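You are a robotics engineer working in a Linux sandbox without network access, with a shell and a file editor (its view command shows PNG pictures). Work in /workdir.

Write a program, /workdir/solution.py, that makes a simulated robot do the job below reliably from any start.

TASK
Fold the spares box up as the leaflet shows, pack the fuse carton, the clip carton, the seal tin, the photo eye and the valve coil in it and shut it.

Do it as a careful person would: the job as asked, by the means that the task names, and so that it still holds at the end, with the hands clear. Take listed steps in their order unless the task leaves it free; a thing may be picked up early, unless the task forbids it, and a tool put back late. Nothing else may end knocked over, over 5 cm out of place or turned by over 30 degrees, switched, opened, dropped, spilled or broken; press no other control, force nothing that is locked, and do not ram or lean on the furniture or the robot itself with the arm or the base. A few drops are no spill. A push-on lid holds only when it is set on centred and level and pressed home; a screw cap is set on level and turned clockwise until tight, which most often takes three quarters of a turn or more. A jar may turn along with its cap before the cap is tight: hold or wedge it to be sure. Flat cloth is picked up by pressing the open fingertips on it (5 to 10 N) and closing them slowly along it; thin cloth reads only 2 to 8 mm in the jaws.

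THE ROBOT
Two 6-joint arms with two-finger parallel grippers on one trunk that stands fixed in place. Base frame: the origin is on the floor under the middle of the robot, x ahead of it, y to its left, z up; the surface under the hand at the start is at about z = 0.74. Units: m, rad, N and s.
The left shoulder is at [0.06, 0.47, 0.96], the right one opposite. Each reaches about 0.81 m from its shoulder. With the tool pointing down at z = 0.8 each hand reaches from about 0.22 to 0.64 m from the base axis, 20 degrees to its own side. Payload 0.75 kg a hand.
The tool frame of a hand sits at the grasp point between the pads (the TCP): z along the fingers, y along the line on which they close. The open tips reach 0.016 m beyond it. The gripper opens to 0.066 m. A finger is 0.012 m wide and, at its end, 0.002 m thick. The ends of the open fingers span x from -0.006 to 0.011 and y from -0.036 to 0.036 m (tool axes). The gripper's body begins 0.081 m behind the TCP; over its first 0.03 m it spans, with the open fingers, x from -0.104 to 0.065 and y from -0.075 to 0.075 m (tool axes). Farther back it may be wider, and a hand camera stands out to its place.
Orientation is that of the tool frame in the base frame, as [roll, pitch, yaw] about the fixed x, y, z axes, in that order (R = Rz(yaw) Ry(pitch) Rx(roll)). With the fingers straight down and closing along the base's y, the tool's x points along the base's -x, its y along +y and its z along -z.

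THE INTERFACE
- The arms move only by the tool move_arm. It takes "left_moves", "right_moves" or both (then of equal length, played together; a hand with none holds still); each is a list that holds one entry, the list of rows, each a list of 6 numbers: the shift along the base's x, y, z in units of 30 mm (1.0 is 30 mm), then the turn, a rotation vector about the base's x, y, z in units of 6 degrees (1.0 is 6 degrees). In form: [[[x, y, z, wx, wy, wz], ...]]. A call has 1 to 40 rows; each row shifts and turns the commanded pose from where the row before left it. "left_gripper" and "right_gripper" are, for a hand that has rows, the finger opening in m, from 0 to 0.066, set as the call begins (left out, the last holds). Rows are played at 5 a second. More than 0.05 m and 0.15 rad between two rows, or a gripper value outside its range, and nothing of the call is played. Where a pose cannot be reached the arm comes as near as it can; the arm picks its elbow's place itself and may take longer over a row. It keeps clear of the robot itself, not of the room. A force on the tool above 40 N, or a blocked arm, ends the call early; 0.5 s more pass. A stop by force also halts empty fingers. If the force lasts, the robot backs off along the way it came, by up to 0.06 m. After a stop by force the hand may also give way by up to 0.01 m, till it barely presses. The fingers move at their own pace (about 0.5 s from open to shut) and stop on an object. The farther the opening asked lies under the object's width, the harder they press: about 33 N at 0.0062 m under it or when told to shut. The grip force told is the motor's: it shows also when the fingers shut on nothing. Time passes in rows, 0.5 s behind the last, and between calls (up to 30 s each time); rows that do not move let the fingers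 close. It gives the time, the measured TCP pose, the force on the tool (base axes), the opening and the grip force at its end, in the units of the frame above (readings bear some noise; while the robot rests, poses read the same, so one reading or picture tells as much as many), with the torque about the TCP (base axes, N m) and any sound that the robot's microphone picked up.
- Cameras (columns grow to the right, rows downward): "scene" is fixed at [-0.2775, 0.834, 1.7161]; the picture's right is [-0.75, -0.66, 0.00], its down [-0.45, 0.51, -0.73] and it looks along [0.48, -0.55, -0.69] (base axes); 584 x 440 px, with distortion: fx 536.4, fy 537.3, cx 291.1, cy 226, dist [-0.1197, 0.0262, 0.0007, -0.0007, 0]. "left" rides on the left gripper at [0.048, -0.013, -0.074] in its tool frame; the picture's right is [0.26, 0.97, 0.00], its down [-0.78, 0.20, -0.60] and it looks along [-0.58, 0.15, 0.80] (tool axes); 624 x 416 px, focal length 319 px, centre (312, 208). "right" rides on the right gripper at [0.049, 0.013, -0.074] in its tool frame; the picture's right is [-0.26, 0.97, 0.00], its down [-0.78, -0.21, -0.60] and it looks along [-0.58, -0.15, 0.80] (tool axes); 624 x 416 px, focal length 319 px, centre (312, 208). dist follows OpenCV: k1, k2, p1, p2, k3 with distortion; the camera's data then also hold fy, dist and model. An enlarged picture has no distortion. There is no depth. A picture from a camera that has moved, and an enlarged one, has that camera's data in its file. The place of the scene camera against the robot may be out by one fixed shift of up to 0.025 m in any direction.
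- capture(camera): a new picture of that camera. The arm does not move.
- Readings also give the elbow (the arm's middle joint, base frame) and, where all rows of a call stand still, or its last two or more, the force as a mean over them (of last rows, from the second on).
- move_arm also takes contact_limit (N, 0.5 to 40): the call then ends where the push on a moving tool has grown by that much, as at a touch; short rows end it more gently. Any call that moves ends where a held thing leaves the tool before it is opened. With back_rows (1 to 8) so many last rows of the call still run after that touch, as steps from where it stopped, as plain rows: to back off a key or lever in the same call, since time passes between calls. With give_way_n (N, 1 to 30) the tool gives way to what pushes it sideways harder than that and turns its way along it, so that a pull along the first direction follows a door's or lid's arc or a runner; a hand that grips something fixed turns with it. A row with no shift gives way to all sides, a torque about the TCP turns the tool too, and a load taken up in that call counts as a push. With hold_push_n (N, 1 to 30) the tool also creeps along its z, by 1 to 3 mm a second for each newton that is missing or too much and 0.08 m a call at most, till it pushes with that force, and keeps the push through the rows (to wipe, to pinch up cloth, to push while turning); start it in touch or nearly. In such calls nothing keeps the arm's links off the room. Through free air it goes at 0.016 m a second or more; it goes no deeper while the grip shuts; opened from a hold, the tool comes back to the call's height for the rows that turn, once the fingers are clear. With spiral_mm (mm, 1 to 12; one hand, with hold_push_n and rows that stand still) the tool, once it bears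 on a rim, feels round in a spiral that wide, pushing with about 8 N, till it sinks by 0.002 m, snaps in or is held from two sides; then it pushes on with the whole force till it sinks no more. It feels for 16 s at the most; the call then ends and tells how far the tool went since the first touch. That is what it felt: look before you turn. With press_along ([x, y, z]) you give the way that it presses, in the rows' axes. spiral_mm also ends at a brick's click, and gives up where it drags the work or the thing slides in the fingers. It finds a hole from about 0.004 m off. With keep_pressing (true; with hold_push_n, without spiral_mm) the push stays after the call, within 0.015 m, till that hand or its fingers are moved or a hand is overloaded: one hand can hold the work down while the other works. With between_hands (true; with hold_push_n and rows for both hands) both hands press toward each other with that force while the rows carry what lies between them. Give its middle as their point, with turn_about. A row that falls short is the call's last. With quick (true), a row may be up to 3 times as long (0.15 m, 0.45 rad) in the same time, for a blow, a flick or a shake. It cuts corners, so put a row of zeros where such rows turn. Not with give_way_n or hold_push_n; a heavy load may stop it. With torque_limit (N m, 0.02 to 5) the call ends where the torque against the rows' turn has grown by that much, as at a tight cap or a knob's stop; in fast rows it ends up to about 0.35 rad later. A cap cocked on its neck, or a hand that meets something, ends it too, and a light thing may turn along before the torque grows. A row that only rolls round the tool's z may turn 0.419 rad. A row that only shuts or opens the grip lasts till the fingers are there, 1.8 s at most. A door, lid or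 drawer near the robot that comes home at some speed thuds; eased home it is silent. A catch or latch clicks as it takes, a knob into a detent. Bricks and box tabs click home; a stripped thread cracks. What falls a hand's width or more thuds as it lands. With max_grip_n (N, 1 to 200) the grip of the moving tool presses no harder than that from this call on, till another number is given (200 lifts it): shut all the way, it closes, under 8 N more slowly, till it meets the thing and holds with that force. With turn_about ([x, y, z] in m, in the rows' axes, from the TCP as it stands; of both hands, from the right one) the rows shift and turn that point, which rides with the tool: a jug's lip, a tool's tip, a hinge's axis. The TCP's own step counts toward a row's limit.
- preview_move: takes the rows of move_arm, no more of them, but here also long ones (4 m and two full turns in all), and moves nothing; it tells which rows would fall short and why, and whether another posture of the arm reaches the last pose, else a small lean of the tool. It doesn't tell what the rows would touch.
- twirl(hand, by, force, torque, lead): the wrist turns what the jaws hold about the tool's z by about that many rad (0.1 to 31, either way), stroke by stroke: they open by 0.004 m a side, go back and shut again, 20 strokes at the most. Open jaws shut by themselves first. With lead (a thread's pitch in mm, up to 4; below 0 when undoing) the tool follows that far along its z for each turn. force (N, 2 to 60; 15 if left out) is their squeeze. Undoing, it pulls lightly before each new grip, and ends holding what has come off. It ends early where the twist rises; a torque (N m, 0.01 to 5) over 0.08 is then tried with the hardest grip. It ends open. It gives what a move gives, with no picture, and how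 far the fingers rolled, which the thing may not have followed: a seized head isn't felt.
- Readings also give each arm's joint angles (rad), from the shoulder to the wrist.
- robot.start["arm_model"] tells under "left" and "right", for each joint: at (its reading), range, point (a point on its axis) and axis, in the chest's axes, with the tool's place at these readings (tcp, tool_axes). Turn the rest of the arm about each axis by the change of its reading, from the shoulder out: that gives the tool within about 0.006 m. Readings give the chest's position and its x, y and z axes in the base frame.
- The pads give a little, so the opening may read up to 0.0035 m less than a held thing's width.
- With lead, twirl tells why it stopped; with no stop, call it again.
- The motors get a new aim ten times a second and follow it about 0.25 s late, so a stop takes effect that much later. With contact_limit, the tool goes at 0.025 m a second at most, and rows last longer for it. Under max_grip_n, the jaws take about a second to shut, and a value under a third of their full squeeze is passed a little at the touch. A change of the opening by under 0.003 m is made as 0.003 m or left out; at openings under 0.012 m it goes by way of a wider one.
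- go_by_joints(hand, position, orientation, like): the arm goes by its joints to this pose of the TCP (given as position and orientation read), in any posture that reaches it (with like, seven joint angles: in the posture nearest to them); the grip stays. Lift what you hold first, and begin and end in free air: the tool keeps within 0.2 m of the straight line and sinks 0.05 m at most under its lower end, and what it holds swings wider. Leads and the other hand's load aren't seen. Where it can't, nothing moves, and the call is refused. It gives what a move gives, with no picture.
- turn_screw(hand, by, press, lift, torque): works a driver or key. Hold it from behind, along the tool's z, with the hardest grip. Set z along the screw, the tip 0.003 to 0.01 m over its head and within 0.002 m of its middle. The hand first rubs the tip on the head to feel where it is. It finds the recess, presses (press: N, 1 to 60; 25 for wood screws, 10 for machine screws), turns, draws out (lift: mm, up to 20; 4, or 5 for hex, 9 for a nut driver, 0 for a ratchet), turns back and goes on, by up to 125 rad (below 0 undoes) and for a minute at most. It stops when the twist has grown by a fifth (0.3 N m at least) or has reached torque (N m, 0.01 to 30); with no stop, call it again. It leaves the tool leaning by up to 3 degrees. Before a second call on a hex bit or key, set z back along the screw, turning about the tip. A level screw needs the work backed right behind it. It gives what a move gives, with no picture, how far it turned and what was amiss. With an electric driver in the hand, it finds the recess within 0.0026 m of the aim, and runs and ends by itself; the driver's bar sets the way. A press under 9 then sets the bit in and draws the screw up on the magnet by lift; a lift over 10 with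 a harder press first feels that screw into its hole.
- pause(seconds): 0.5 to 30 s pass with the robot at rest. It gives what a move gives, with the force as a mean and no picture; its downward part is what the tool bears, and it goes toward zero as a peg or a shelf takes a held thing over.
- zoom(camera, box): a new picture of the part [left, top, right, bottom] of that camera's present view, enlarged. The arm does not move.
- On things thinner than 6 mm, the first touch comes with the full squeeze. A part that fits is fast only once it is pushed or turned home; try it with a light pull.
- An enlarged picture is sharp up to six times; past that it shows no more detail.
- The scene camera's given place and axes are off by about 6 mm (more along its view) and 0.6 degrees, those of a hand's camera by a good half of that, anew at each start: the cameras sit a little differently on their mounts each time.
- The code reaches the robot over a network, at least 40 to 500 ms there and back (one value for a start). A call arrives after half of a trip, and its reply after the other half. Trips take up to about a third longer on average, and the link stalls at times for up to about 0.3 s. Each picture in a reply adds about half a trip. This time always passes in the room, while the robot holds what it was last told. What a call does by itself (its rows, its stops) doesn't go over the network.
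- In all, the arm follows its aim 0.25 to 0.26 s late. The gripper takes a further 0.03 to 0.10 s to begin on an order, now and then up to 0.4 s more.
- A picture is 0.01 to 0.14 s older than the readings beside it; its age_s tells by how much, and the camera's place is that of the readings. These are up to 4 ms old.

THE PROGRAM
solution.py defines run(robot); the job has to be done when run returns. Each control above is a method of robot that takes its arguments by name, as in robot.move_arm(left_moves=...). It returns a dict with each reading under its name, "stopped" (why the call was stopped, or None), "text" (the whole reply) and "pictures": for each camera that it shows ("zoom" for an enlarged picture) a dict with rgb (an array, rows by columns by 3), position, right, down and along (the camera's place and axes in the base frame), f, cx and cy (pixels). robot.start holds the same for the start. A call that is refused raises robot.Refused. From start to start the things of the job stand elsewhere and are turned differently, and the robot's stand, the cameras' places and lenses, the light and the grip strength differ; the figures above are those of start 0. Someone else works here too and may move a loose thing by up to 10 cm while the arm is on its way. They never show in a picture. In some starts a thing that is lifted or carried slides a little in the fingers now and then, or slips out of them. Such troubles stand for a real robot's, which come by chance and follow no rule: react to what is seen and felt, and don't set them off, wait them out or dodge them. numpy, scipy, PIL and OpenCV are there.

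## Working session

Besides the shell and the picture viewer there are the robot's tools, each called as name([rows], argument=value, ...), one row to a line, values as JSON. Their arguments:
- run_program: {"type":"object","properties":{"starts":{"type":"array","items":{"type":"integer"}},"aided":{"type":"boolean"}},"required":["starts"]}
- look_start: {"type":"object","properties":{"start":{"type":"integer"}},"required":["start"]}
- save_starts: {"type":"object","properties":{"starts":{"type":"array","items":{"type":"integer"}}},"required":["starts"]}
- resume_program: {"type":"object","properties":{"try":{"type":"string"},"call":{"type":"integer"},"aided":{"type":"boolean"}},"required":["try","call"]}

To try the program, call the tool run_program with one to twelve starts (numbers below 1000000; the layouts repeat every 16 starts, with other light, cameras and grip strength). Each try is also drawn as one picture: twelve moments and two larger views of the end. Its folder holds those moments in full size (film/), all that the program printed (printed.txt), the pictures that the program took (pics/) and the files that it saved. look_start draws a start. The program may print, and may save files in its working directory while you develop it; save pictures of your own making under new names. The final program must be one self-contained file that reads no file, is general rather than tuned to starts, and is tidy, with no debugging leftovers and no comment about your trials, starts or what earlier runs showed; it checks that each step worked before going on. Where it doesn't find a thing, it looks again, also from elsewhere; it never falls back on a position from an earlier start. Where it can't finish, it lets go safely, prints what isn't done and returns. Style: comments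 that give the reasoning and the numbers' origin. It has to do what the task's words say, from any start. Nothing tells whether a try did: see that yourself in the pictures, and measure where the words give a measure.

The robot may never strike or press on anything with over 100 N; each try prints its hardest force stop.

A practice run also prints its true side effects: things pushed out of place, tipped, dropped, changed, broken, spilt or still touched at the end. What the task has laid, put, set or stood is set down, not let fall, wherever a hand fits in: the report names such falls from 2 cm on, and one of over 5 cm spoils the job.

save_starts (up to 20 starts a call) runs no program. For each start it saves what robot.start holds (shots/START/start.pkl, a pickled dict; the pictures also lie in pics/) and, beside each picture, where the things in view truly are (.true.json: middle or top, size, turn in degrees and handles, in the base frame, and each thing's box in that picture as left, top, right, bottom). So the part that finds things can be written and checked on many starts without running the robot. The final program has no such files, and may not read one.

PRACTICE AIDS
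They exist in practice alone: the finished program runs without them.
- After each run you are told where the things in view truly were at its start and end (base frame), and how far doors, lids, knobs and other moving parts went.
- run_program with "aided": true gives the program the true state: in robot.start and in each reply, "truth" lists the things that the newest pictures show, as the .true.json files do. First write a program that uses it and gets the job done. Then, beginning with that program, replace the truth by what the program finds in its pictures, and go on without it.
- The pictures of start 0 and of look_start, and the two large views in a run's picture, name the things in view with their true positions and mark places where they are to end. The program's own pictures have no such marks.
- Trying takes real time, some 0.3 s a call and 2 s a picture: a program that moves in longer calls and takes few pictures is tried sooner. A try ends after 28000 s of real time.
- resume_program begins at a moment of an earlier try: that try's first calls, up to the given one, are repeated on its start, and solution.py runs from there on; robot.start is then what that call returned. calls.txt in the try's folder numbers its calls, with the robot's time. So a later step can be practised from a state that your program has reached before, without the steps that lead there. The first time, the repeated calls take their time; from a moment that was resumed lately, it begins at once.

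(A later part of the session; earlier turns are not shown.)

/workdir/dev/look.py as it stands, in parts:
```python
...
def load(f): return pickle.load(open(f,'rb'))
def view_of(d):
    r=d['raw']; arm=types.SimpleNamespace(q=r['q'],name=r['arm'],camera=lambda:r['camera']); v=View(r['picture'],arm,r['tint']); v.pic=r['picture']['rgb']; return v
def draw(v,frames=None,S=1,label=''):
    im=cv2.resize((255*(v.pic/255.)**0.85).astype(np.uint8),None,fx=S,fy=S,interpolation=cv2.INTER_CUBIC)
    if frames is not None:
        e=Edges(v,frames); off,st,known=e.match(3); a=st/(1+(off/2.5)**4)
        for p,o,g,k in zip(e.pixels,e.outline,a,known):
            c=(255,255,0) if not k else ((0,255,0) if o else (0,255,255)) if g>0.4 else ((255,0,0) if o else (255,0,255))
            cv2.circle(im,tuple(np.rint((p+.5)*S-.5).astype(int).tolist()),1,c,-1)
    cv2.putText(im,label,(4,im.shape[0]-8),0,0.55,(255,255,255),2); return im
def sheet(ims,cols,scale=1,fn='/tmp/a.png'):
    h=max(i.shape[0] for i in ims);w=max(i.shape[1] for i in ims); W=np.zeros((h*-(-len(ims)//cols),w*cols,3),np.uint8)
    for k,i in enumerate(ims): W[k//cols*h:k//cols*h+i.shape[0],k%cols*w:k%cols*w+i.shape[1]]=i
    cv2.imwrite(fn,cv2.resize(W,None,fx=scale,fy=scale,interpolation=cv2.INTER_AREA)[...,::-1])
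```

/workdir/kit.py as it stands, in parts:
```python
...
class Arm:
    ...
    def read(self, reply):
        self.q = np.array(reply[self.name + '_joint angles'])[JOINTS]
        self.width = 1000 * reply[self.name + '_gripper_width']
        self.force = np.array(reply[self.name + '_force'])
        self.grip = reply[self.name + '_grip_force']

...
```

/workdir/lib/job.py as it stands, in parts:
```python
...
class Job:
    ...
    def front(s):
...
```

```bash
cd /workdir; cat dev/st.sh dev/lg.sh; dev/st.sh 078_start54 14 170 | head -50
```

```text
#!/bin/bash
# dev/st.sh RUN step [width] : compact log of a step
f=$(ls -d /workdir/runs/$1*|head -1)/log.txt
awk "/===== $2 /,/===== $(($2+1)) /" $f | sed -E 's/ [0-9]+s [a-z_]+:[0-9]+>/ /; s/:[0-9]+//; s/ \| / /; s/ +$//; s/STOP stopped in row/STOP/' | cut -c1-${3:-150}
#!/bin/bash
# dev/lg.sh RUN from to : compact log between call numbers
f=$(ls -d /workdir/runs/$1*|head -1)/log.txt
awk -v a=$2 -v b=$3 '{ if ($1 ~ /^[0-9]+$/) n=$1+0; else if ($1=="SEE") n=$2+0; if (n>=a && n<=b) print }' $f | grep -v "PART" | sed -E 's/ [0-9]+s [a-z_]+:[0-9]+>/ /; s/:[0-9]+//; s/ \| / /; s/ +$//; s/STOP stopped in row/STOP/' | cut -c1-${4:-170}
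===== 14 pack the clip carton
644 withdraw r [-30,-158,231,35,-168,222] e6.7 w66/0 F[6,6,1]
645 travel l [6,231,104] e1.8 w0/25 F[5,-3,-2]
646 travel l [33,467,211,29,401,218] e3.4 w66/0 F[1,0,-3]
  PART 648 clip carton [482. 427.]  err [-1.7 -0.1] yaw 1
649 withdraw r [-39,-204,229,24,-220,216] e3.4 w66/0 F[6,4,1]
650 travel l [152,399,79,121,458,79] e2.5 w66/0 F[-5,1,0]
  PART 652 clip carton [482. 427.]  err [-1.6 -0.6] yaw 0
653 pick_up l [138,394,40,107,453,40] e1.1 w66/0 F[2,-1,2]
654 pick_up l [136,393,8,106,452,8] e1.2 w66/0 F[0,0,3]
655 pick_up l [128,406,6,111,441,6] e3.1 w39/10 F[0,0,3]
656 set_down l [130,405,80,112,440,80] e1.3 w39/10 F[0,0,-4]
657 set_down l [78,210,81,65,219,83] e179.6 w16/0 F[-2,2,0] flap=68 fwg=93 B=(366,-3,741,2,0)  STOP 8 (left hand): the held thing left the tool; the comman
658 set_down r [-40,-205,232,23,-221,219] e5.4 w66/0 F[1,1,-3]
  TROUBLE ('a part has slipped or met something',) ['step', 'move_part:1862', 'set_down:1849', 'play:468']
659 relax l [74,212,84] e2.5 w0/20 F[0,0,-3]
660 let_go l [83,206,131] e9.9 w0/20 F[6,-3,-1]
661 travel r [-29,-125,230,37,-126,225] e5.7 w66/0 F[-5,-6,0]
  SEE 663 ok [372.6  -0.5   1.7] err [-0.2 -0.  -0.1] wall top 96(80) inner wall 92(99) near front ear 85(90)
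664 withdraw r [-30,-188,229,35,-198,219] e3.9 w66/0 F[6,5,0]
665 travel l [78,233,123] e1.4 w0/20 F[7,-4,-2]
666 travel l [-6,269,211,-22,205,218] e3.0 w66/0 F[-4,3,0]
  PART 668 valve coil [396. 429.]  err [-5.5 -2.2] yaw 2
669 travel l [77,347,210,66,283,217] e3.9 w66/0 F[-6,1,-2]
672 travel l [-61,162,208,-84,101,215] e2.7 w66/0 F[-3,5,-2]
675 travel l [-83,400,212,-95,336,219] e4.8 w66/0 F[5,-1,0]
  PART 677 valve coil [394. 428.]  err [-7.1 -2.6] yaw -0
678 travel l [-128,351,219,-145,287,225] e2.0 w66/0 F[-1,0,-2]
681 travel l [170,199,206,155,136,212] e3.5 w66/0 F[-10,6,-2]
684 travel l [114,516,208,112,450,215] e2.8 w66/0 F[7,0,0]
687 travel l [-128,528,210,-129,462,217] e2.3 w66/0 F[4,0,0]
  PART 689 valve coil [395. 429.]  err [-6.1 -2.2] yaw 1
690 travel r [-93,-97,217,-74,-160,210] e2.6 w66/0 F[-3,-6,-1]
  PART 692 fuse carton [373. -27.]  err [1.7 1.8] yaw 1
693 travel r [145,-142,219,157,-206,212] e5.2 w66/0 F[-10,-6,-2]
696 travel r [47,-284,214,54,-349,208] e2.3 w66/0 F[6,3,0]
  PART 698 seal tin [ 511. -483.]  err [ 1.9 -2.2] yaw -31
699 travel r [-162,-279,227,-149,-344,220] e1.2 w66/0 F[4,3,2]
  PART 701 photo eye [ 401. -371.]  err [ 6.4 -1.7] yaw 2
702 travel r [-118,-331,216,-110,-396,209] e1.3 w66/0 F[4,2,2]
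  PART 704 seal tin [ 512. -483.]  err [ 3.  -2.1] yaw 67
  PART 704 photo eye [ 401. -370.]  err [ 6.6 -1.1] yaw -0
705 travel r [85,-453,211,83,-519,205] e3.9 w66/0 F[-3,1,0]
  PART 707 seal tin [ 510. -482.]  err [ 0.8 -1.5] yaw 44
708 travel r [-158,-454,218,-161,-520,212] e3.9 w66/0 F[4,-1,1]
  PART 710 seal tin [ 514. -482.]  err [ 4.6 -0.8] yaw -31
711 travel l [-5,267,206,-22,203,213] e2.7 w66/0 F[-4,3,0]
  PART 713 valve coil [396. 429.]  err [-5.7 -1.9] yaw 2
714 travel l [-26,217,207,-4,155,214] e2.7 w66/0 F[-4,4,1]
717 travel l [42,301,210,-8,259,217] e2.5 w66/0 F[4,-2,0]
```

```bash
cd /workdir && python - <<'E'
from dev.look import *
ims=[]
for n in (668,671,674,683):
    d=load('runs/078_start54/data/%03d_view.pkl'%n); v=view_of(d); ims.append(draw(v,label=str(n))); print(n,d['truth'].get('clip carton'))
sheet(ims,2,1)
E
```

```text
668 {'name': 'clip carton', 'centre': [0.456, 0.279, 0.776], 'size': [0.06, 0.04, 0.02], 'yaw': -176.0, 'tilt': 62, 'foot_top_z': [0.74, 0.813]}
671 {'name': 'clip carton', 'centre': [0.456, 0.279, 0.776], 'size': [0.06, 0.04, 0.02], 'yaw': -176.0, 'tilt': 62, 'foot_top_z': [0.74, 0.813]}
674 {'name': 'clip carton', 'centre': [0.456, 0.279, 0.776], 'size': [0.06, 0.04, 0.02], 'yaw': -176.0, 'tilt': 62, 'foot_top_z': [0.74, 0.813]}
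683 {'name': 'clip carton', 'centre': [0.456, 0.279, 0.776], 'size': [0.06, 0.04, 0.02], 'yaw': -176.0, 'tilt': 62, 'foot_top_z': [0.74, 0.813]}
```

View /tmp/a.png

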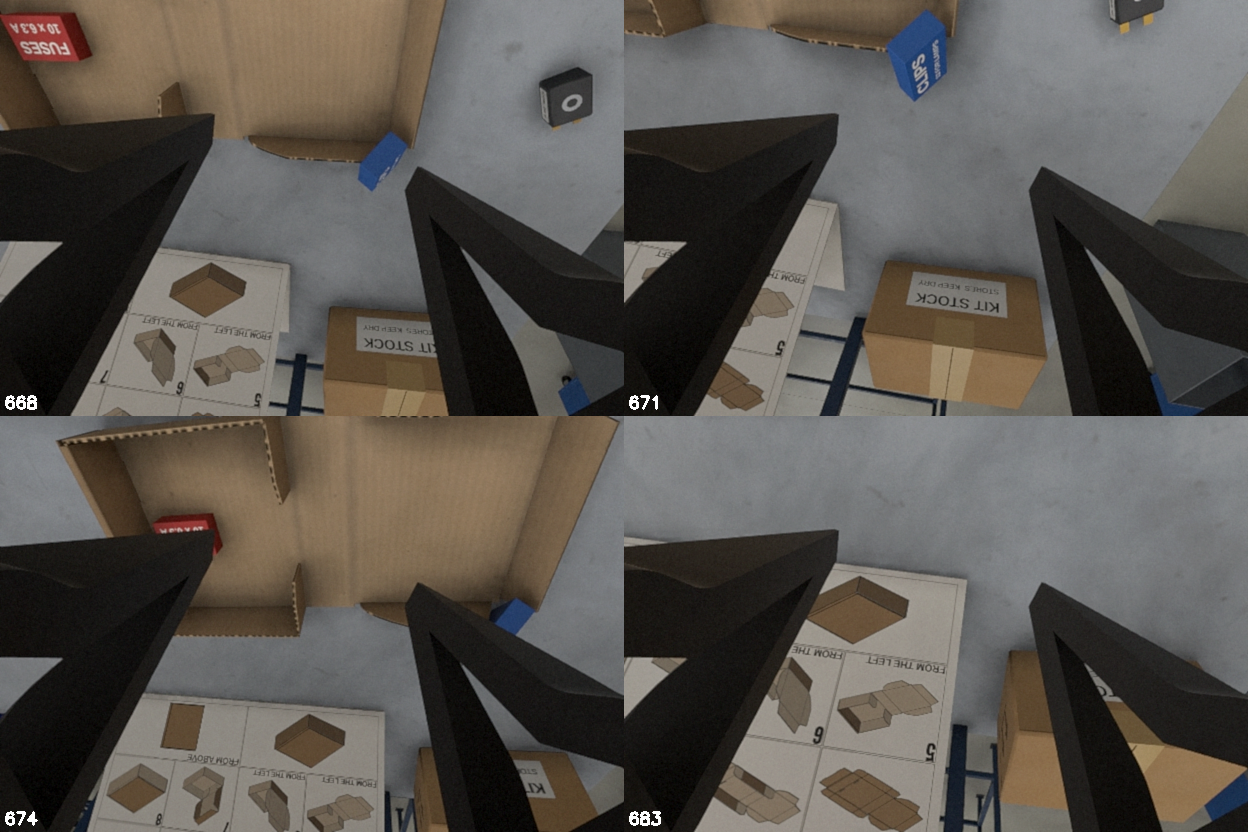

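```bash
cd /workdir && for d in runs/07[568]_start*; do grep -H -B2 -A0 "a part has slipped\|TRICK drop" $d/log.txt | grep -v "set_down r.*w66\|set_down l.*w66" | sed -E 's/runs\///; s/\/log.txt//; s/ [0-9]+s [a-z_]+:[0-9]+>/ /; s/:[0-9]+ \|//' | cut -c1-135 | grep -v TROUBLE; done | grep -v '^--' | grep "set_down\|TRICK" | head -60
```

```text
076_start32-684 set_down r [79,-381,79,84,-334,78] e2.8 w47/11 F[1,0,-4]   
076_start32-685 set_down r [-8,38,81,-55,37,81] e3.2 w47/10 F[-4,-8,0]   
076_start32:  TRICK drop
076_start32-687 set_down r [-33,40,81] e5.2 w0/16 F[0,1,1]   
076_start32-688 set_down r [-32,35,75] e4.7 w0/16 F[6,10,-2]   
076_start34-747 set_down l [53,419,81,40,446,81] e1.7 w30/11 F[0,0,-5]   
076_start34-748 set_down l [-63,-28,81,-33,-28,81] e0.9 w30/11 F[-4,8,-1]   
076_start34:  TRICK drop
076_start34-750 set_down l [-49,-29,80] e1.4 w0/3 F[-3,3,0]   
076_start34-751 set_down l [-47,-30,25] e5.7 w0/2 F[-1,3,10]   
076_start36-741 set_down l [112,-387,81,113,-348,81] e1.3 w39/10 F[0,0,-5]   
076_start36-742 set_down l [12,-30,82,51,-30,82] e2.4 w39/9 F[-5,9,-1]   
076_start36:  TRICK drop
076_start36-744 set_down l [33,-29,83] e3.8 w1/0 F[-5,8,0]   
076_start36-745 set_down l [34,-32,21] e2.3 w1/0 F[0,-1,5] B=(367,3,741,179,0)  
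076_start36-821 set_down r [126,437,74,120,427,74] e6.9 w12/0 F[1,0,0]   STOP stopped in row 8 (right hand): the held thing left the to
076_start36-822 set_down l [29,-219,222,-34,-204,235] e6.7 w66/0 F[0,0,-2]   
076_start36-845 set_down r [131,449,57,137,439,57] e24.4 w12/0 F[0,0,0]   STOP stopped in row 6 (right hand): the held thing left the t
076_start36-846 set_down l [33,-198,223,-31,-189,232] e5.6 w66/0 F[1,0,-4]   
076_start38-717 set_down r [26,-387,82,26,-358,81] e1.0 w29/10 F[0,-1,-5]   
076_start38-718 set_down r [63,-32,82,34,-32,81] e0.9 w29/10 F[-2,-1,0]   
076_start38:  TRICK drop
076_start38-720 set_down r [49,-32,82] e1.5 w1/0 F[-2,-3,0]   
076_start38-721 set_down r [48,-33,24] e3.2 w1/0 F[-1,-2,7]   
078_start44-163 set_down r [-77,-321,49] e3.1 w0/8 F[0,1,1]   STOP stopped in row 5 (right hand): the held thing left the tool; the com
078_start44-164 set_down l [59,428,156,18,479,151] e4.6 w66/0 F[1,-1,-3]   
078_start52-767 set_down r [3,486,83,-29,490,83] e4.2 w32/0 F[0,0,0]   STOP stopped in row 8 (right hand): the held thing left the tool
078_start52-768 set_down l [22,-218,224,-41,-201,237] e7.6 w66/0 F[5,-4,0]   
078_start54-657 set_down l [78,210,81,65,219,83] e179.6 w16/0 F[-2,2,0] flap=68 fwg=93 B=(366,-3,741,2,0)  STOP stopped in row 8 (left 
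078_start54-658 set_down r [-40,-205,232,23,-221,219] e5.4 w66/0 F[1,1,-3]   
```

```bash
cd /workdir && d=$(grep -l "TRICK drop" runs/076*/log.txt | head -1); echo $d; grep -A42 "TRICK drop" $d | sed -E 's/ [0-9]+s [a-z_]+:[0-9]+>/ /; s/:[0-9]+ \|//' | cut -c1-110
```

```text
runs/076_start32/log.txt
  TRICK drop
686 set_down r [2,38,82,-64,38,82] e4.0 w66/0 F[-4,-5,0]   
687 set_down r [-33,40,81] e5.2 w0/16 F[0,1,1]   
688 set_down r [-32,35,75] e4.7 w0/16 F[6,10,-2]   
  TROUBLE ('a part has slipped or met something',) ['move_part:1842', 'set_down:1830', 'settle:487', 'play:468
689 relax r [-31,36,76] e1.6 w0/16 F[1,2,0]   
690 let_go r [-30,26,112] e3.3 w0/16 F[5,8,0]   
691 withdraw r [-35,-56,113] e3.2 w0/16 F[5,6,-2]   
692 travel r [-38,-130,116] e2.8 w0/16 F[5,5,-2]   
693 travel r [-33,-126,229,33,-127,222] e3.3 w66/0 F[-5,-5,-2]   
  SEE 695 ok [371.2   1.7   1.9] err [-0.3  0.6  0.2] wall top 94(79) inner wall 94(100) flap 70(73) far front
696 withdraw r [-34,-186,229,31,-196,219] e4.4 w66/0 F[7,5,1]   
697 travel l [-102,101,208,-128,40,215] e1.3 w66/0 F[-2,6,-1]   
  PART 699 fuse carton [375. -30.]  err [ 3.4 -2.3] yaw -1
  PART 699 clip carton [406.  42.]  err [ 3.6 -0.8] yaw 0
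  PART 699 seal tin [343.  40.]  err [ 5.  -1.1] yaw -61
700 travel l [6,45,81,-58,61,81] e3.1 w66/0 F[-3,6,-1]   
  PART 702 seal tin [338.  37.]  err [-0.  -3.5] yaw 6
703 pick_up l [-6,31,41,-59,44,41] e1.4 w55/0 F[-4,5,2]   
704 pick_up l [-7,29,8,-60,42,8] e1.6 w55/0 F[1,-2,2]   
705 pick_up l [-4,33,5,-58,45,5] e4.4 w55/0 F[-3,4,1]   
706 pick_up l [-5,30,8,-59,43,8] e0.3 w55/0 F[0,0,-4]   
707 pick_up l [-10,29,9,-56,40,9] e2.1 w47/10 F[1,-1,-1]   
708 set_down l [-8,32,79,-53,43,79] e2.5 w47/11 F[1,-2,-4]   
709 set_down l [-14,50,81,-54,26,81] e2.5 w47/10 F[5,-7,-3]   
710 set_down l [-11,52,22,-51,29,22] e1.6 w47/11 F[0,1,2]   
711 set_down l [-12,50,23,-53,27,23] e2.8 w47/11 F[-4,6,1]   
712 set_down l [-12,51,21,-52,27,21] e0.7 w47/11 F[0,-2,2]   
713 set_down l [-11,53,11,-52,29,11] e1.7 w47/10 F[0,-1,2]   
714 set_down l [-12,52,11,-53,29,11] e1.3 w47/10 F[-3,6,1]   
715 set_down l [-11,49,12,-52,26,12] e2.1 w47/10 F[-4,6,1]   
716 set_down l [-11,51,11,-51,28,11] e1.1 w47/11 F[4,-7,-4]   
717 move_part l [-8,53,11,-54,26,11] e0.9 w54/0 F[4,-6,-2]   
718 move_part l [-9,54,75,-57,28,75] e2.1 w54/0 F[0,-1,-4]   
719 move_part l [-10,70,83,-67,36,83] e1.7 w66/0 F[4,-8,-2]   
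  PART 721 fuse carton [375. -32.]  err [ 3.2 -4.4] yaw -1
  PART 721 seal tin [340.  41.]  err [ 3.5 -2.2] yaw 37
722 travel l [36,83,224,-30,86,231] e6.7 w66/0 F[-6,6,-2]   
  SEE 724 ok [370.6   0.5   1.8] err [-0.9 -0.5  0.1] wall top 94(79) inner wall 94(100) flap 70(73) far front
CKPT 16 call 724
===== 16 pack the photo eye
725 withdraw l [46,169,215,-19,162,226] e5.1 w66/0 F[7,-5,1]   
726 travel r [7,-407,217,8,-472,211] e2.8 w66/0 F[6,0,-1]   
```

```bash
cd /workdir && dev/st.sh 078_start55 8 200 | grep -n "SEE\|TROUBLE\|STOP\|click" | cut -c1-170 | head -50
```

```text
9:  SEE 416 ok [369.7 -18.   -2. ] err [ 0.1 -0.5  0.1]
30:437 pinch r [1,-131,12,1,-169,38] e1.8 w46/0 F[1,1,0] wt=0 iw=11 B=(372,-15,741,-2,0)  STOP 2 (right hand): the held thing left the tool; the comma
36:  SEE 444 ok [372.  -15.4  -1.6] err [ 0.6 -0.2 -0.1] front wall 0(0) wall top 3(-0) inner wall 5(11)
52:  SEE 461 ok [371.7 -15.1  -1.5] err [ 0.6 -0.2  0.2] front wall 48(50) wall top 9(1) inner wall 8(13) near front ear 86(90)
72:  SEE 482 ok [371.4 -14.5  -1.6] err [ 0.1  0.2 -0.3] front wall 51(52) wall top 43(58) inner wall 40(20) near front ear 86(89)
80:490 roll_through r [2,-55,24,2,-83,27] e3.0 w28/4 F[1,3,3] wt=98 iw=51 nfe=92 ffe=92  STOP 3 (right hand): the held thing left the tool; the comma
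84:494 roll_through r [3,-61,25,3,-82,29] e8.2 w22/21 F[3,3,2] wt=97 iw=61 bw=1 B=(374,-13,743,-1,1)  STOP 2 (right hand): the held thing left the tool; the comma
85:495 roll_through l [3,49,4] e3.6 w0/20 F[1,-1,0] wt=96  STOP 1 (right hand): the held thing left the tool; the comma
134:544 lock_tabs r [-3,-76,11,-2,-102,10] e20.6 w26/12 F[1,1,6] fw=26 wt=53 iw=48 ns=88 nfe=86 fs=87 ffe=86 B=(369,13,742,-1,1)  STOP 2 (right hand): the held thing left
149:  SEE 560 ok [379.   -5.7   0.4] err [-0.1  0.  -0. ] front wall 38(39) wall top 33(30) inner wall 39(40)
158:  SEE 570 ok [374.2 -20.3   0.5] err [0.1 0.2 0. ] wall top 33(30)
165:577 roll_through r [4,-41,42,4,-82,40] e6.0 w42/2 F[2,1,0] fw=90 wt=43 iw=74 nfe=91 fs=87 ffe=91  STOP 4 (right hand): the held thing left the tool; the comma
169:581 roll_through r [3,-53,23,3,-83,27] e3.9 w30/2 F[2,2,1] fw=89 wt=63 iw=88 nfe=90 ffe=90 B=(376,-18,741,1,0)  STOP 3 (right hand): the held thing left the tool; the
222:  SEE 635 ok [378.9 -14.9   3.1] err [-0.2 -1.5 -0.1] front wall 52(52) wall top 50(41) inner wall 59(64)
227:  SEE 641 ok [363.6 -18.9   3. ] err [ 0.8 -0.5 -0. ] wall top 50(41) inner wall 59(64)
```

```bash
cd /workdir && dev/lg.sh 078_start55 461 562 125 | sed 's/the held thing left.*/left/'
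```

```text
  SEE 461 ok [371.7 -15.1  -1.5] err [ 0.6 -0.2  0.2] front wall 48(50) wall top 9(1) inner wall 8(13) near front ear 86(90)
462 travel r [-2,-112,91,-2,-153,64] e3.2 w50/0 F[-4,-3,1]
463 push_front r [0,-109,93,0,-150,66] e1.3 w50/0 F[-4,-3,1]
464 push_front r [3,-89,88,3,-131,61] e3.4 w50/0 F[-4,-4,2]
465 push_front r [1,-88,87,1,-130,61] e2.1 w50/0 F[4,3,-2]
466 push_front r [0,-89,86,0,-131,59] e1.3 w50/0 F[4,4,-4]
467 push_front r [-2,-49,94,-1,-96,76] e3.7 w50/1 F[-4,-6,1] fw=77
468 push_front r [-1,-24,86,-1,-73,76] e1.9 w50/2 F[-5,-10,2] fw=90 wt=8 iw=19
469 push_front r [-2,-15,78,-2,-65,71] e2.3 w51/2 F[-2,-10,5] fw=91 wt=22 iw=28 ns=87 nfe=93 ffe=93
470 push_front r [-1,-11,73,-1,-61,66] e3.0 w50/2 F[-3,-9,7] wt=39
471 push_front r [-1,-8,71,-1,-57,63] e3.4 w50/0 F[-2,-6,7] wt=49 nfe=94 ffe=94
472 push_front r [-1,-7,63,-1,-56,56] e4.2 w49/0 F[-2,-4,8] fw=90 wt=66 nfe=92 ffe=93
473 push_front r [-1,-7,56,-1,-56,49] e3.3 w50/0 F[-2,-3,8] fw=91 wt=85 ns=89 nfe=93 fs=89 ffe=94
474 push_front r [-1,-4,49,-1,-53,42] e2.9 w49/0 F[-2,-2,8] fw=90 wt=97 iw=27 ns=90 nfe=92 fs=90 ffe=93
475 push_front r [-4,-4,42,-3,-53,35] e6.5 w49/0 F[2,3,8] wt=98 iw=36 ffe=92
476 push_front pause iw=39 nfe=90 ffe=90
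477 push_front r [1,-69,82,1,-116,68] e1.2 w50/0 F[5,5,-2] fw=52 wt=58 iw=20 ns=88 nfe=89 fs=87 ffe=89
478 relax r [-1,-70,81,-1,-117,67] e2.3 w50/0 F[-1,-1,-2]
479 travel r [9,-140,130,3,-187,115] e4.1 w50/0 F[5,4,-2]
480 travel r [-29,-198,227,36,-196,220] e3.6 w66/0 F[-5,-4,-1]
  SEE 482 ok [371.4 -14.5  -1.6] err [ 0.1  0.2 -0.3] front wall 51(52) wall top 43(58) inner wall 40(20) near front ear 86(8
483 travel r [-1,-112,77,-1,-149,33] e4.4 w58/0 F[-3,-2,3]
484 roll_front r [1,-106,79,1,-143,35] e1.8 w58/0 F[-4,-2,2]
485 arc r [2,-45,69,1,-91,35] e2.2 w58/1 F[0,0,-4] fw=77 wt=67 iw=21
486 roll_through r [1,-44,66,2,-89,41] e2.9 w52/0 F[-4,-4,2] fw=82 wt=66 iw=20
487 roll_through r [2,-39,53,2,-85,40] e3.0 w48/0 F[-4,-5,3] fw=87 wt=76 iw=24 ffe=90
488 roll_through r [1,-41,39,1,-83,37] e1.7 w43/0 F[-4,-5,4] fw=90 wt=86 iw=28 ns=89 nfe=93 fs=89 ffe=94
489 roll_through r [2,-46,33,2,-83,35] e5.2 w37/2 F[-3,-6,5] wt=93 iw=35 ns=90 fs=90 ffe=93 B=(372,-14,741,-2,0)
490 roll_through r [2,-55,24,2,-83,27] e3.0 w28/4 F[1,3,3] wt=98 iw=51 nfe=92 ffe=92  STOP 3 (right hand): the held thing lef
491 roll_through l [2,48,4] e2.0 w0/21 F[0,-1,6]
492 roll_through l [3,49,3] e3.0 w0/20 F[1,-1,14]
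493 roll_through r [2,-55,23,2,-83,26] e2.3 w29/4 F[4,2,-3] iw=50 nfe=91 ffe=91
494 roll_through r [3,-61,25,3,-82,29] e8.2 w22/21 F[3,3,2] wt=97 iw=61 bw=1 B=(374,-13,743,-1,1)  STOP 2 (right hand): the h
495 roll_through l [3,49,4] e3.6 w0/20 F[1,-1,0] wt=96  STOP 1 (right hand): left
496 roll_through r [3,-59,27,3,-81,30] e9.6 w22/21 F[-3,-4,2] iw=62 B=(373,-12,743,-1,1)
497 lock_tabs r [4,-60,29,4,-80,31] e1.2 w20/22 F[5,6,-2] iw=64 nfe=90 ffe=90 B=(374,-12,743,-1,1)
498 lock_tabs r [5,-61,30,5,-79,30] e1.5 w18/26 F[2,2,-2] fw=89 wt=94 iw=66 B=(374,-11,743,-1,1)
499 lock_tabs r [5,-62,30,6,-78,30] e1.4 w16/23 F[5,6,-3] wt=87 iw=78 fs=89 B=(375,-11,743,-1,1)
500 lock_tabs r [5,-63,29,5,-78,29] e2.7 w15/19 F[5,6,-4] wt=81 iw=86 bw=0 B=(374,-9,742,-1,0)
501 lock_tabs r [4,-63,29,4,-77,28] e2.5 w14/17 F[5,7,-4] wt=78 iw=90
502 lock_tabs r [4,-62,29,4,-76,27] e2.1 w14/16 F[4,5,-2] wt=77 iw=92 B=(374,-8,742,-1,0)
503 lock_tabs r [3,-64,29,4,-77,27] e1.8 w13/16 F[5,5,-4] iw=93
504 lock_tabs r [5,-61,30,5,-75,28] e3.9 w13/15 F[-5,-6,2] B=(375,-6,742,-1,0)
505 lock_tabs r [5,-61,28,5,-75,27] e5.5 w13/16 F[-2,-3,2] B=(376,-6,741,-1,0)
506 lock_tabs r [7,-60,28,7,-74,28] e9.2 w14/16 F[-6,-7,10] wt=76 B=(377,-5,741,-1,0)
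507 lock_tabs r [7,-58,28,8,-72,29] e12.9 w14/17 F[-5,-8,12] iw=94 ns=88 fs=88 B=(378,-4,741,0,0)
508 relax r [8,-58,28,8,-71,28] e1.2 w13/15 F[-2,-3,0] wt=74 iw=97 B=(378,-2,742,0,0)
509 roll_through r [2,-50,26,2,-80,29] e5.6 w30/1 F[-4,-5,2] fw=88 wt=75 iw=74 nfe=89 ffe=89 B=(373,-9,742,-2,0)
510 roll_through r [-1,-48,24,-1,-84,26] e4.9 w37/0 F[5,6,-2] fw=87 wt=73 iw=69 B=(371,-13,741,-2,0)
511 roll_through r [0,-41,37,0,-84,35] e0.6 w43/1 F[6,5,-4] fw=84 wt=65 iw=62 bw=1 B=(372,-13,743,-2,1)
512 roll_through r [0,-41,51,0,-88,38] e1.1 w48/0 F[6,4,-3] fw=74 wt=59 iw=56 bw=0 nfe=88 ffe=88 B=(372,-7,742,-2,0)
513 roll_through r [-1,-44,62,0,-89,37] e2.1 w52/0 F[5,4,-3] fw=57 wt=58 iw=55 nfe=87 fs=87 ffe=87 B=(371,3,742,-2,0)
514 roll_through r [0,-37,56,0,-84,42] e5.3 w49/1 F[-5,-5,3] fw=65 wt=59 iw=56 nfe=90 fs=88 ffe=90 B=(371,6,741,-2,0)
515 roll_through r [2,-35,51,2,-77,48] e14.1 w42/0 F[-5,-5,15] fw=70 wt=52 iw=68 ns=91 nfe=95 fs=91 ffe=95 B=(373,9,741,-2,0)
516 roll_through r [2,-34,48,2,-74,49] e22.1 w40/6 F[-5,-5,24] fw=75 wt=36 iw=86 ns=92 nfe=97 fs=92 ffe=98
517 roll_through r [1,-34,48,1,-71,50] e30.2 w36/18 F[-7,-7,30] fw=78 wt=20 iw=102
518 roll_through r [2,-34,47,2,-70,51] e35.2 w36/26 F[-9,-9,33] fw=79 wt=16 iw=107 nfe=98
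519 lock_tabs r [4,-45,53,4,-58,54] e4.7 w13/26 F[1,4,8] fw=88 wt=25 fs=87 ffe=90 B=(374,12,741,-1,0)
520 lock_tabs r [3,-49,53,3,-55,53] e2.0 w7/26 F[5,7,3] fw=90 wt=46 iw=119 ns=88 nfe=90 B=(374,12,742,-1,0)
521 lock_tabs r [3,-48,54,3,-55,54] e1.6 w8/18 F[5,7,5] fw=89 wt=50 iw=110
522 lock_tabs r [3,-48,53,3,-56,53] e1.8 w8/16 F[-5,-5,11] wt=55 iw=107
523 lock_tabs r [3,-46,53,3,-54,54] e5.4 w8/16 F[-6,-6,14] fw=90 wt=58 nfe=91 fs=88 ffe=91 B=(374,12,741,-1,0)
524 lock_tabs r [3,-46,52,3,-54,53] e7.6 w8/16 F[-6,-6,16] wt=61 iw=106
525 lock_tabs r [7,-45,52,7,-53,54] e11.4 w8/16 F[-6,-12,17] fw=89 wt=64 nfe=90 ffe=90 B=(378,14,741,-1,0)
526 relax r [8,-45,52,8,-52,54] e0.7 w8/17 F[-1,-1,6] iw=105 B=(378,15,741,-1,0)
527 roll_through r [0,-57,13,0,-86,17] e8.8 w30/0 F[4,6,0] fw=88 wt=68 iw=90 ns=89 fs=89 B=(372,-15,741,-2,0)
528 roll_through r [-1,-51,19,-1,-88,23] e9.7 w38/2 F[6,7,-5] fw=87 wt=61 iw=85 bw=2 nfe=89 ffe=89 B=(372,-18,744,-2,2)
529 roll_through r [-1,-42,33,-1,-87,31] e5.4 w44/10 F[6,6,-6] fw=84 wt=48 iw=84 bw=3 B=(372,-18,746,-2,3)
530 roll_through r [0,-43,49,0,-91,35] e4.0 w50/10 F[4,4,-5] fw=63 wt=37 iw=74 bw=4 ns=88 nfe=88 fs=87 ffe=88 B=(373,-11,747,
531 roll_through r [-2,-40,66,-1,-87,40] e2.9 w54/9 F[4,5,0] fw=55 wt=32 iw=66 bw=2 B=(373,4,745,-2,2)
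532 roll_through r [-2,-37,57,-2,-86,43] e6.3 w50/11 F[-6,-5,0] fw=57 wt=19 iw=89 bw=3 B=(373,5,745,-3,3)
533 roll_through r [2,-36,42,1,-84,39] e4.6 w49/21 F[-4,-5,2] fw=61 wt=18 iw=101 bw=1 ns=89 nfe=96 fs=89 ffe=98 B=(377,7,744,
534 roll_through r [3,-38,34,3,-86,36] e7.2 w48/26 F[-4,-5,6] fw=64 wt=20 iw=100 bw=0 ns=91 nfe=101 fs=91 ffe=102 B=(378,5,74
535 roll_through r [3,-38,31,3,-86,35] e11.8 w48/24 F[-3,-4,16] fw=65 wt=22 iw=98 ffe=103
536 roll_through r [3,-40,29,3,-88,36] e15.4 w48/25 F[-2,-1,20] fw=64 wt=25 iw=95 nfe=100 ffe=102 B=(378,5,742,-3,0)
537 lock_tabs r [2,-43,30,2,-90,34] e2.2 w48/24 F[6,8,10] fw=62 wt=26 iw=94 bw=-1 nfe=88 ffe=88 B=(377,4,743,-3,1)
538 lock_tabs r [2,-45,31,2,-93,33] e2.1 w48/24 F[5,7,10] fw=59 wt=27 B=(376,3,743,-2,1)
539 lock_tabs r [2,-48,31,2,-95,31] e2.5 w48/24 F[5,7,10] fw=56
540 lock_tabs r [1,-50,32,2,-97,29] e1.4 w48/24 F[5,8,9] fw=52 wt=28
541 lock_tabs r [0,-52,31,1,-100,27] e3.1 w48/24 F[5,8,8] fw=48 ns=90 fs=90 B=(375,2,743,-2,1)
542 lock_tabs r [0,-55,31,1,-102,25] e2.3 w48/23 F[5,7,9] fw=45 wt=29 nfe=87 ffe=87
543 lock_tabs r [0,-56,30,1,-104,23] e4.4 w48/16 F[4,6,7] fw=43 wt=32 iw=92 ns=91 fs=91 B=(374,1,743,-2,1)
544 lock_tabs r [-3,-76,11,-2,-102,10] e20.6 w26/12 F[1,1,6] fw=26 wt=53 iw=48 ns=88 nfe=86 fs=87 ffe=86 B=(369,13,742,-1,1) 
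545 lock_tabs l [3,49,6] e1.8 w0/20 F[0,-1,1] fw=27 iw=44
546 lock_tabs r [4,-66,35,4,-73,35] e11.4 w7/14 F[1,0,-2] fw=59 wt=15 iw=23 bw=0 ns=87 B=(376,21,741,0,0)
547 lock_tabs r [6,-65,37,6,-71,37] e16.9 w6/15 F[-4,-4,7] fw=64 wt=14 iw=21 nfe=87 ffe=87 B=(377,19,741,0,0)
548 lock_tabs r [7,-63,38,7,-69,38] e21.3 w6/15 F[-3,-4,10] fw=67 iw=20 B=(378,19,741,0,0)
549 lock_tabs r [8,-62,39,8,-68,39] e25.0 w6/15 F[-4,-6,16] fw=69 wt=15 iw=19 B=(379,18,741,0,0)
550 relax r [8,-60,41,9,-65,41] e3.9 w6/15 F[-1,-2,-2] fw=71 wt=12 bw=1 nfe=88 B=(380,19,742,0,1)
551 roll_through r [3,-50,31,4,-79,34] e11.0 w30/0 F[-5,-5,2] fw=50 wt=30 iw=40 bw=0 B=(379,27,742,0,0)
552 roll_through r [0,-46,25,0,-82,27] e3.3 w36/0 F[5,6,-3]
553 roll_through r [0,-41,38,0,-83,36] e0.9 w42/0 F[6,5,-2]
554 roll_through r [0,-40,52,0,-87,39] e1.2 w48/0 F[6,5,-3]
555 roll_through r [-1,-43,63,0,-88,38] e0.7 w52/0 F[4,4,-3] fw=46 B=(379,26,742,0,0)
556 arc r [-1,-96,74,-1,-129,34] e1.7 w52/0 F[4,3,-4] fw=32 B=(379,-3,742,0,0)
557 travel r [2,-159,129,0,-191,89] e3.4 w52/0 F[4,1,-3] fw=39 B=(379,-5,742,0,0)
558 travel r [-23,-165,229,42,-162,223] e5.1 w66/0 F[-4,-4,-1]
  SEE 560 ok [379.   -5.7   0.4] err [-0.1  0.  -0. ] front wall 38(39) wall top 33(30) inner wall 39(40)
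561 travel l [3,45,26] e12.5 w0/20 F[-3,4,1]
562 press l [2,49,15] e2.4 w0/20 F[-1,1,2]
```

```bash
cd /workdir && dev/lg.sh 078_start55 570 680 105 | sed 's/the held thing left.*/left/' | awk 'NR<=24 || NR>=60 && NR<=95'
```

```text
  SEE 570 ok [374.2 -20.3   0.5] err [0.1 0.2 0. ] wall top 33(30)
571 travel r [-2,-133,68,-3,-171,22] e4.5 w60/0 F[-4,-2,3]
572 roll_front r [2,-129,73,2,-167,27] e3.4 w60/0 F[-2,0,-4]
573 roll_front r [0,-131,69,0,-170,24] e1.8 w60/0 F[5,2,-4]
574 arc r [3,-53,81,3,-96,38] e6.7 w61/8 F[-3,-7,3] fw=70 wt=27 iw=53
575 roll_through r [5,-46,64,5,-94,38] e6.4 w54/13 F[-6,-10,5] fw=73 wt=16 iw=83 fs=86 ffe=88 B=(375,-19,
576 roll_through r [6,-44,53,5,-93,39] e7.5 w51/13 F[-2,-8,0] fw=74 wt=20 iw=91
577 roll_through r [4,-41,42,4,-82,40] e6.0 w42/2 F[2,1,0] fw=90 wt=43 iw=74 nfe=91 fs=87 ffe=91  STOP 4 
578 roll_through l [-1,50,4] e0.7 w0/20 F[2,-2,12] wt=45 iw=72 nfe=90 ffe=90
579 roll_through r [3,-41,39,3,-82,37] e3.6 w41/1 F[4,1,2] wt=48
580 roll_through r [3,-44,36,3,-82,38] e8.9 w38/1 F[-4,-7,4] wt=55 iw=71 nfe=92 ffe=92
581 roll_through r [3,-53,23,3,-83,27] e3.9 w30/2 F[2,2,1] fw=89 wt=63 iw=88 nfe=90 ffe=90 B=(376,-18,741
582 roll_through l [0,51,4] e1.3 w0/20 F[2,-2,12] fw=88
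583 roll_through r [2,-52,23,2,-82,27] e3.1 w30/3 F[5,5,-7] fw=89 iw=87 B=(376,-17,742,1,0)
584 roll_through r [3,-60,26,3,-81,29] e8.6 w21/3 F[-4,-6,-1] fw=90 wt=67 iw=95 nfe=91 fs=88 ffe=91 B=(37
585 lock_tabs r [5,-70,28,5,-79,29] e2.9 w9/26 F[5,2,-1] iw=113 nfe=90 ffe=90 B=(377,-16,741,2,0)
586 lock_tabs r [5,-70,27,5,-79,28] e3.6 w9/16 F[3,0,-2] B=(377,-16,742,2,0)
587 lock_tabs r [4,-70,27,4,-80,29] e3.9 w10/18 F[-7,-12,2] wt=70 iw=110
588 lock_tabs r [5,-70,25,5,-81,28] e5.2 w12/17 F[-8,-14,4] wt=71 iw=109 B=(377,-16,741,2,0)
589 lock_tabs r [7,-69,25,7,-82,28] e8.8 w13/16 F[-5,-10,9] wt=72 B=(378,-15,741,2,0)
590 lock_tabs r [8,-68,24,8,-82,28] e11.0 w15/17 F[-9,-16,12] iw=108 B=(379,-14,741,2,0)
591 relax r [8,-68,25,8,-82,29] e1.2 w15/17 F[-4,-7,-2] B=(379,-14,742,2,0)
592 roll_through r [-1,-52,21,-1,-81,25] e2.2 w30/0 F[6,7,-3] wt=70 iw=109 B=(379,-14,741,2,0)
593 roll_through r [0,-45,29,0,-82,32] e1.7 w36/0 F[6,6,-3]
629 roll_through r [2,-43,49,2,-89,36] e3.7 w48/0 F[5,5,-2] fw=74 wt=47 iw=71 nfe=88 ffe=88
630 roll_through r [2,-47,61,2,-92,36] e4.8 w52/1 F[6,3,-4] fw=67 wt=42 iw=66 fs=87
631 arc r [-3,-95,73,-3,-128,33] e3.7 w52/0 F[4,4,-5] fw=52 wt=41 iw=64
632 travel r [1,-154,131,-1,-186,91] e2.0 w52/0 F[4,1,-4] ns=88
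633 travel r [-28,-164,231,38,-164,224] e6.0 w66/0 F[-5,-4,-3]
  SEE 635 ok [378.9 -14.9   3.1] err [-0.2 -1.5 -0.1] front wall 52(52) wall top 50(41) inner wall 59(64)
636 drag l [-18,45,4] e4.8 w0/21 F[6,-1,6] fw=51 B=(364,-18,741,3,0)
637 bear_down l [-18,45,4] e0.3 w0/21 F[3,0,6] B=(363,-18,741,3,0)
638 bear_down l [-19,45,4] e0.9 w0/20 F[0,-2,13]
639 travel r [-32,-194,225,34,-196,219] e1.7 w66/0 F[-4,-3,0]
  SEE 641 ok [363.6 -18.9   3. ] err [ 0.8 -0.5 -0. ] wall top 50(41) inner wall 59(64)
642 travel r [3,-91,66,2,-123,29] e2.9 w49/0 F[-4,-3,2]
643 roll_front r [-2,-92,66,-2,-123,28] e3.2 w49/0 F[4,2,-5]
644 roll_front r [1,-91,69,1,-123,31] e1.0 w49/0 F[4,2,-3]
645 arc r [2,-44,54,2,-91,39] e3.2 w49/0 F[-4,-6,2] fw=77 wt=44 iw=67
646 roll_through r [2,-43,40,2,-86,37] e3.9 w43/0 F[-4,-5,2] fw=84 wt=50 iw=74 nfe=89 ffe=89
647 roll_through r [1,-46,31,1,-83,33] e2.9 w37/1 F[-2,-4,3] fw=90 wt=54 iw=81 nfe=90 ffe=90
648 roll_through r [1,-55,22,1,-83,26] e1.5 w28/2 F[-4,-6,4] wt=63 iw=90 nfe=91 ffe=92 B=(363,-17,741,3,0
649 roll_through r [1,-62,18,1,-84,22] e0.6 w22/2 F[-3,-8,4] wt=66 iw=99 nfe=92 B=(364,-17,741,3,0)
650 lock_tabs r [2,-72,19,2,-81,20] e3.2 w9/26 F[6,4,0] wt=67 iw=113 nfe=90 ffe=90
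651 lock_tabs r [2,-72,19,2,-81,20] e3.2 w9/16 F[4,3,-3]
652 lock_tabs r [1,-72,18,1,-82,20] e3.4 w11/16 F[-4,-9,7] wt=68 iw=111
653 lock_tabs r [2,-72,18,2,-84,20] e6.2 w13/16 F[-6,-13,10] wt=69 B=(364,-16,741,3,0)
654 lock_tabs r [2,-72,16,2,-86,21] e8.4 w15/16 F[-8,-16,14] wt=70 iw=110
655 lock_tabs r [2,-71,15,2,-87,21] e10.7 w17/17 F[-5,-11,18]
656 relax r [2,-71,15,2,-87,21] e0.0 w17/16 F[1,0,5]
657 roll_through r [-4,-53,17,-3,-82,20] e6.2 w30/1 F[5,6,-1] fw=88 wt=62 iw=94 fs=88
658 roll_through r [-3,-46,25,-3,-83,28] e4.5 w37/1 F[6,6,-3] fw=87 wt=57 iw=86 nfe=89 ffe=89
659 roll_through r [-1,-40,37,-1,-85,34] e1.7 w44/1 F[4,5,-5] fw=84 wt=50 iw=76
660 roll_through r [1,-41,49,1,-87,36] e1.7 w48/1 F[4,4,-4] fw=79 wt=44 iw=69
661 roll_through r [1,-45,63,1,-90,38] e2.0 w52/0 F[5,4,-5] fw=76 wt=41 iw=65
662 roll_through r [2,-41,55,2,-87,41] e4.6 w48/1 F[-3,-6,0] fw=81
663 roll_through r [1,-40,42,1,-83,39] e3.9 w44/0 F[-4,-6,2] fw=86 wt=48 iw=71
664 roll_through r [0,-44,30,0,-81,33] e2.7 w37/1 F[-3,-6,3] fw=89 wt=55 iw=80 nfe=90 ffe=90
665 roll_through r [2,-55,21,2,-82,25] e1.6 w28/2 F[-4,-6,3] wt=63 iw=91 B=(365,-16,741,4,0)
666 roll_through r [2,-60,20,2,-82,24] e2.7 w22/2 F[-3,-4,2] fw=90 wt=65 iw=99 nfe=91 ffe=91
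```

```bash
cd /workdir && cat > dev/front.py <<'E'
"""summary of roll/lock attempts: python dev/front.py RUN.."""
import sys,glob,re
for d in sorted(sum([glob.glob('runs/%s_start*'%r) for r in sys.argv[1:]],[])):
    t=open(d+'/log.txt').read()
    if '===== 8 ' not in t: continue
    t=t.split('===== 8 ')[1].split('===== 9 ')[0]; out=''; st={}; prev=''
    for l in t.split('\n'):
        st.update({k:int(v) for k,v in re.findall(r' (fw|wt|iw)=(-?\d+)',l)})
        kind='roll' if 'roll_through' in l else 'lock' if 'lock_tabs' in l else 'see' if 'SEE' in l else ''
        if kind=='lock' and prev=='roll':
            m=re.search(r'\[(-?\d+),(-?\d+),(-?\d+),(-?\d+),(-?\d+),(-?\d+)\] e(\S+) w(\d+)/(\d+)',last)
            out+=' [z%s w%s/%s %d+%d'%(m.group(3),m.group(8),m.group(9),*pst) if m else ' [?'
        if kind=='roll' and re.search(r'\] e\S+ w[1-9]',l): last=l; pst=(st.get('wt',0),st.get('iw',0))
        if kind in('roll','lock') and 'STOP' in l: out+='!' if re.search(r' w[1-9]',l) else 'H'
        if 'click' in l: out+=' click'*l.count('click')+' %d+%d'%(st['wt'],st['iw'])
        if kind=='lock' and 'relax' in l: out+=']'
        if kind=='see': out+='.'
        prev=kind or prev
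    print(d[5:],out[:200])
E
python dev/front.py 075 076 078
```

```text
075_start16 ....! [z25 w23/10 97+61 click click 80+101].
075_start17 ....! [z23 w23/23 95+63] [z20 w22/2 81+84 click click 80+101].
075_start20 .....!! [z31 w23/7 97+61 click click 80+101].
075_start22 ....! [z27 w24/4 98+57] [z23 w23/19 92+68]! [z20 w22/2 80+86 click click 79+101].
075_start23 ....!! [z26 w22/21 96+62] [z20 w22/3 84+80 click click 80+101].
075_start24 ....!! [z26 w23/9 97+60] [z21 w22/2 82+82 click click 80+101].
075_start25 .....!! [z26 w23/20 96+62]! [z24 w20/15 82+82 click click 80+101].
075_start29 ....! [z24 w23/11 97+60 click click 79+101].
075_start30 ....! [z26 w23/10 97+61 click click 80+101].
075_start31 ....! [z23 w20/22 83+81 click click 80+101].
076_start32 ....!! [z27 w22/9 97+60] [z22 w21/8 85+78 click click 79+101].
076_start33 ....!! [z26 w22/19 96+62] [z22 w23/7 93+67 click click 79+101].
076_start34 ....!! [z25 w23/8 97+60] [z19 w23/2 83+82 click click 80+101].
076_start35 ....! [z22 w24/6 98+59 click click 79+101].
076_start36 ....!! [z30 w22/11 97+61 click click 80+101].
076_start37 ....!! [z27 w22/23 96+63 click click 80+101].
076_start38 ....!! [z25 w21/24 87+74 click click 80+101].
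076_start39 ....! [z24 w23/12 97+61 click click 80+101].
078_start44 ....! [z24 w20/21 85+78 click click 80+101].
078_start50 ....!! [z26 w22/22 95+64 click click 80+101].
078_start51 ....!!H [z26 w22/3 91+69 click click 80+101].
078_start52 .....!! [z28 w23/8 98+60 click click 79+101].
078_start53 ....!! [z27 w22/20 95+64] [z19 w24/1 81+83 click click 80+101].
078_start54 ....! [z23 w22/4 89+71 click click 80+101].
078_start55 ....!!H [z27 w22/21 96+62] [z47 w36/26 16+107] [z29 w48/25 25+95!]..!! [z26 w21/3 67+95] [z19 w21/2 69+98] [z19 w23/1 66+99].. [z18 w22/2 66+99] [z20 w22/2 65+99
078_start56 ....!! [z26 w23/9 97+60] [z23 w22/10 91+69 click click 79+101].
078_start57 ....!! [z25 w23/8 98+60 click click 80+101].
078_start58 ....! [z26 w22/8 97+60] [z18 w23/0 78+101 click click 80+101].
078_start59 .... [z22 w25/6 98+59]!! [z25 w22/16 90+70] [z18 w24/1 84+80 click click 80+101].
078_start60 .... [z23 w25/8 97+60] [z20 w22/2 78+89 click click 79+101].
```

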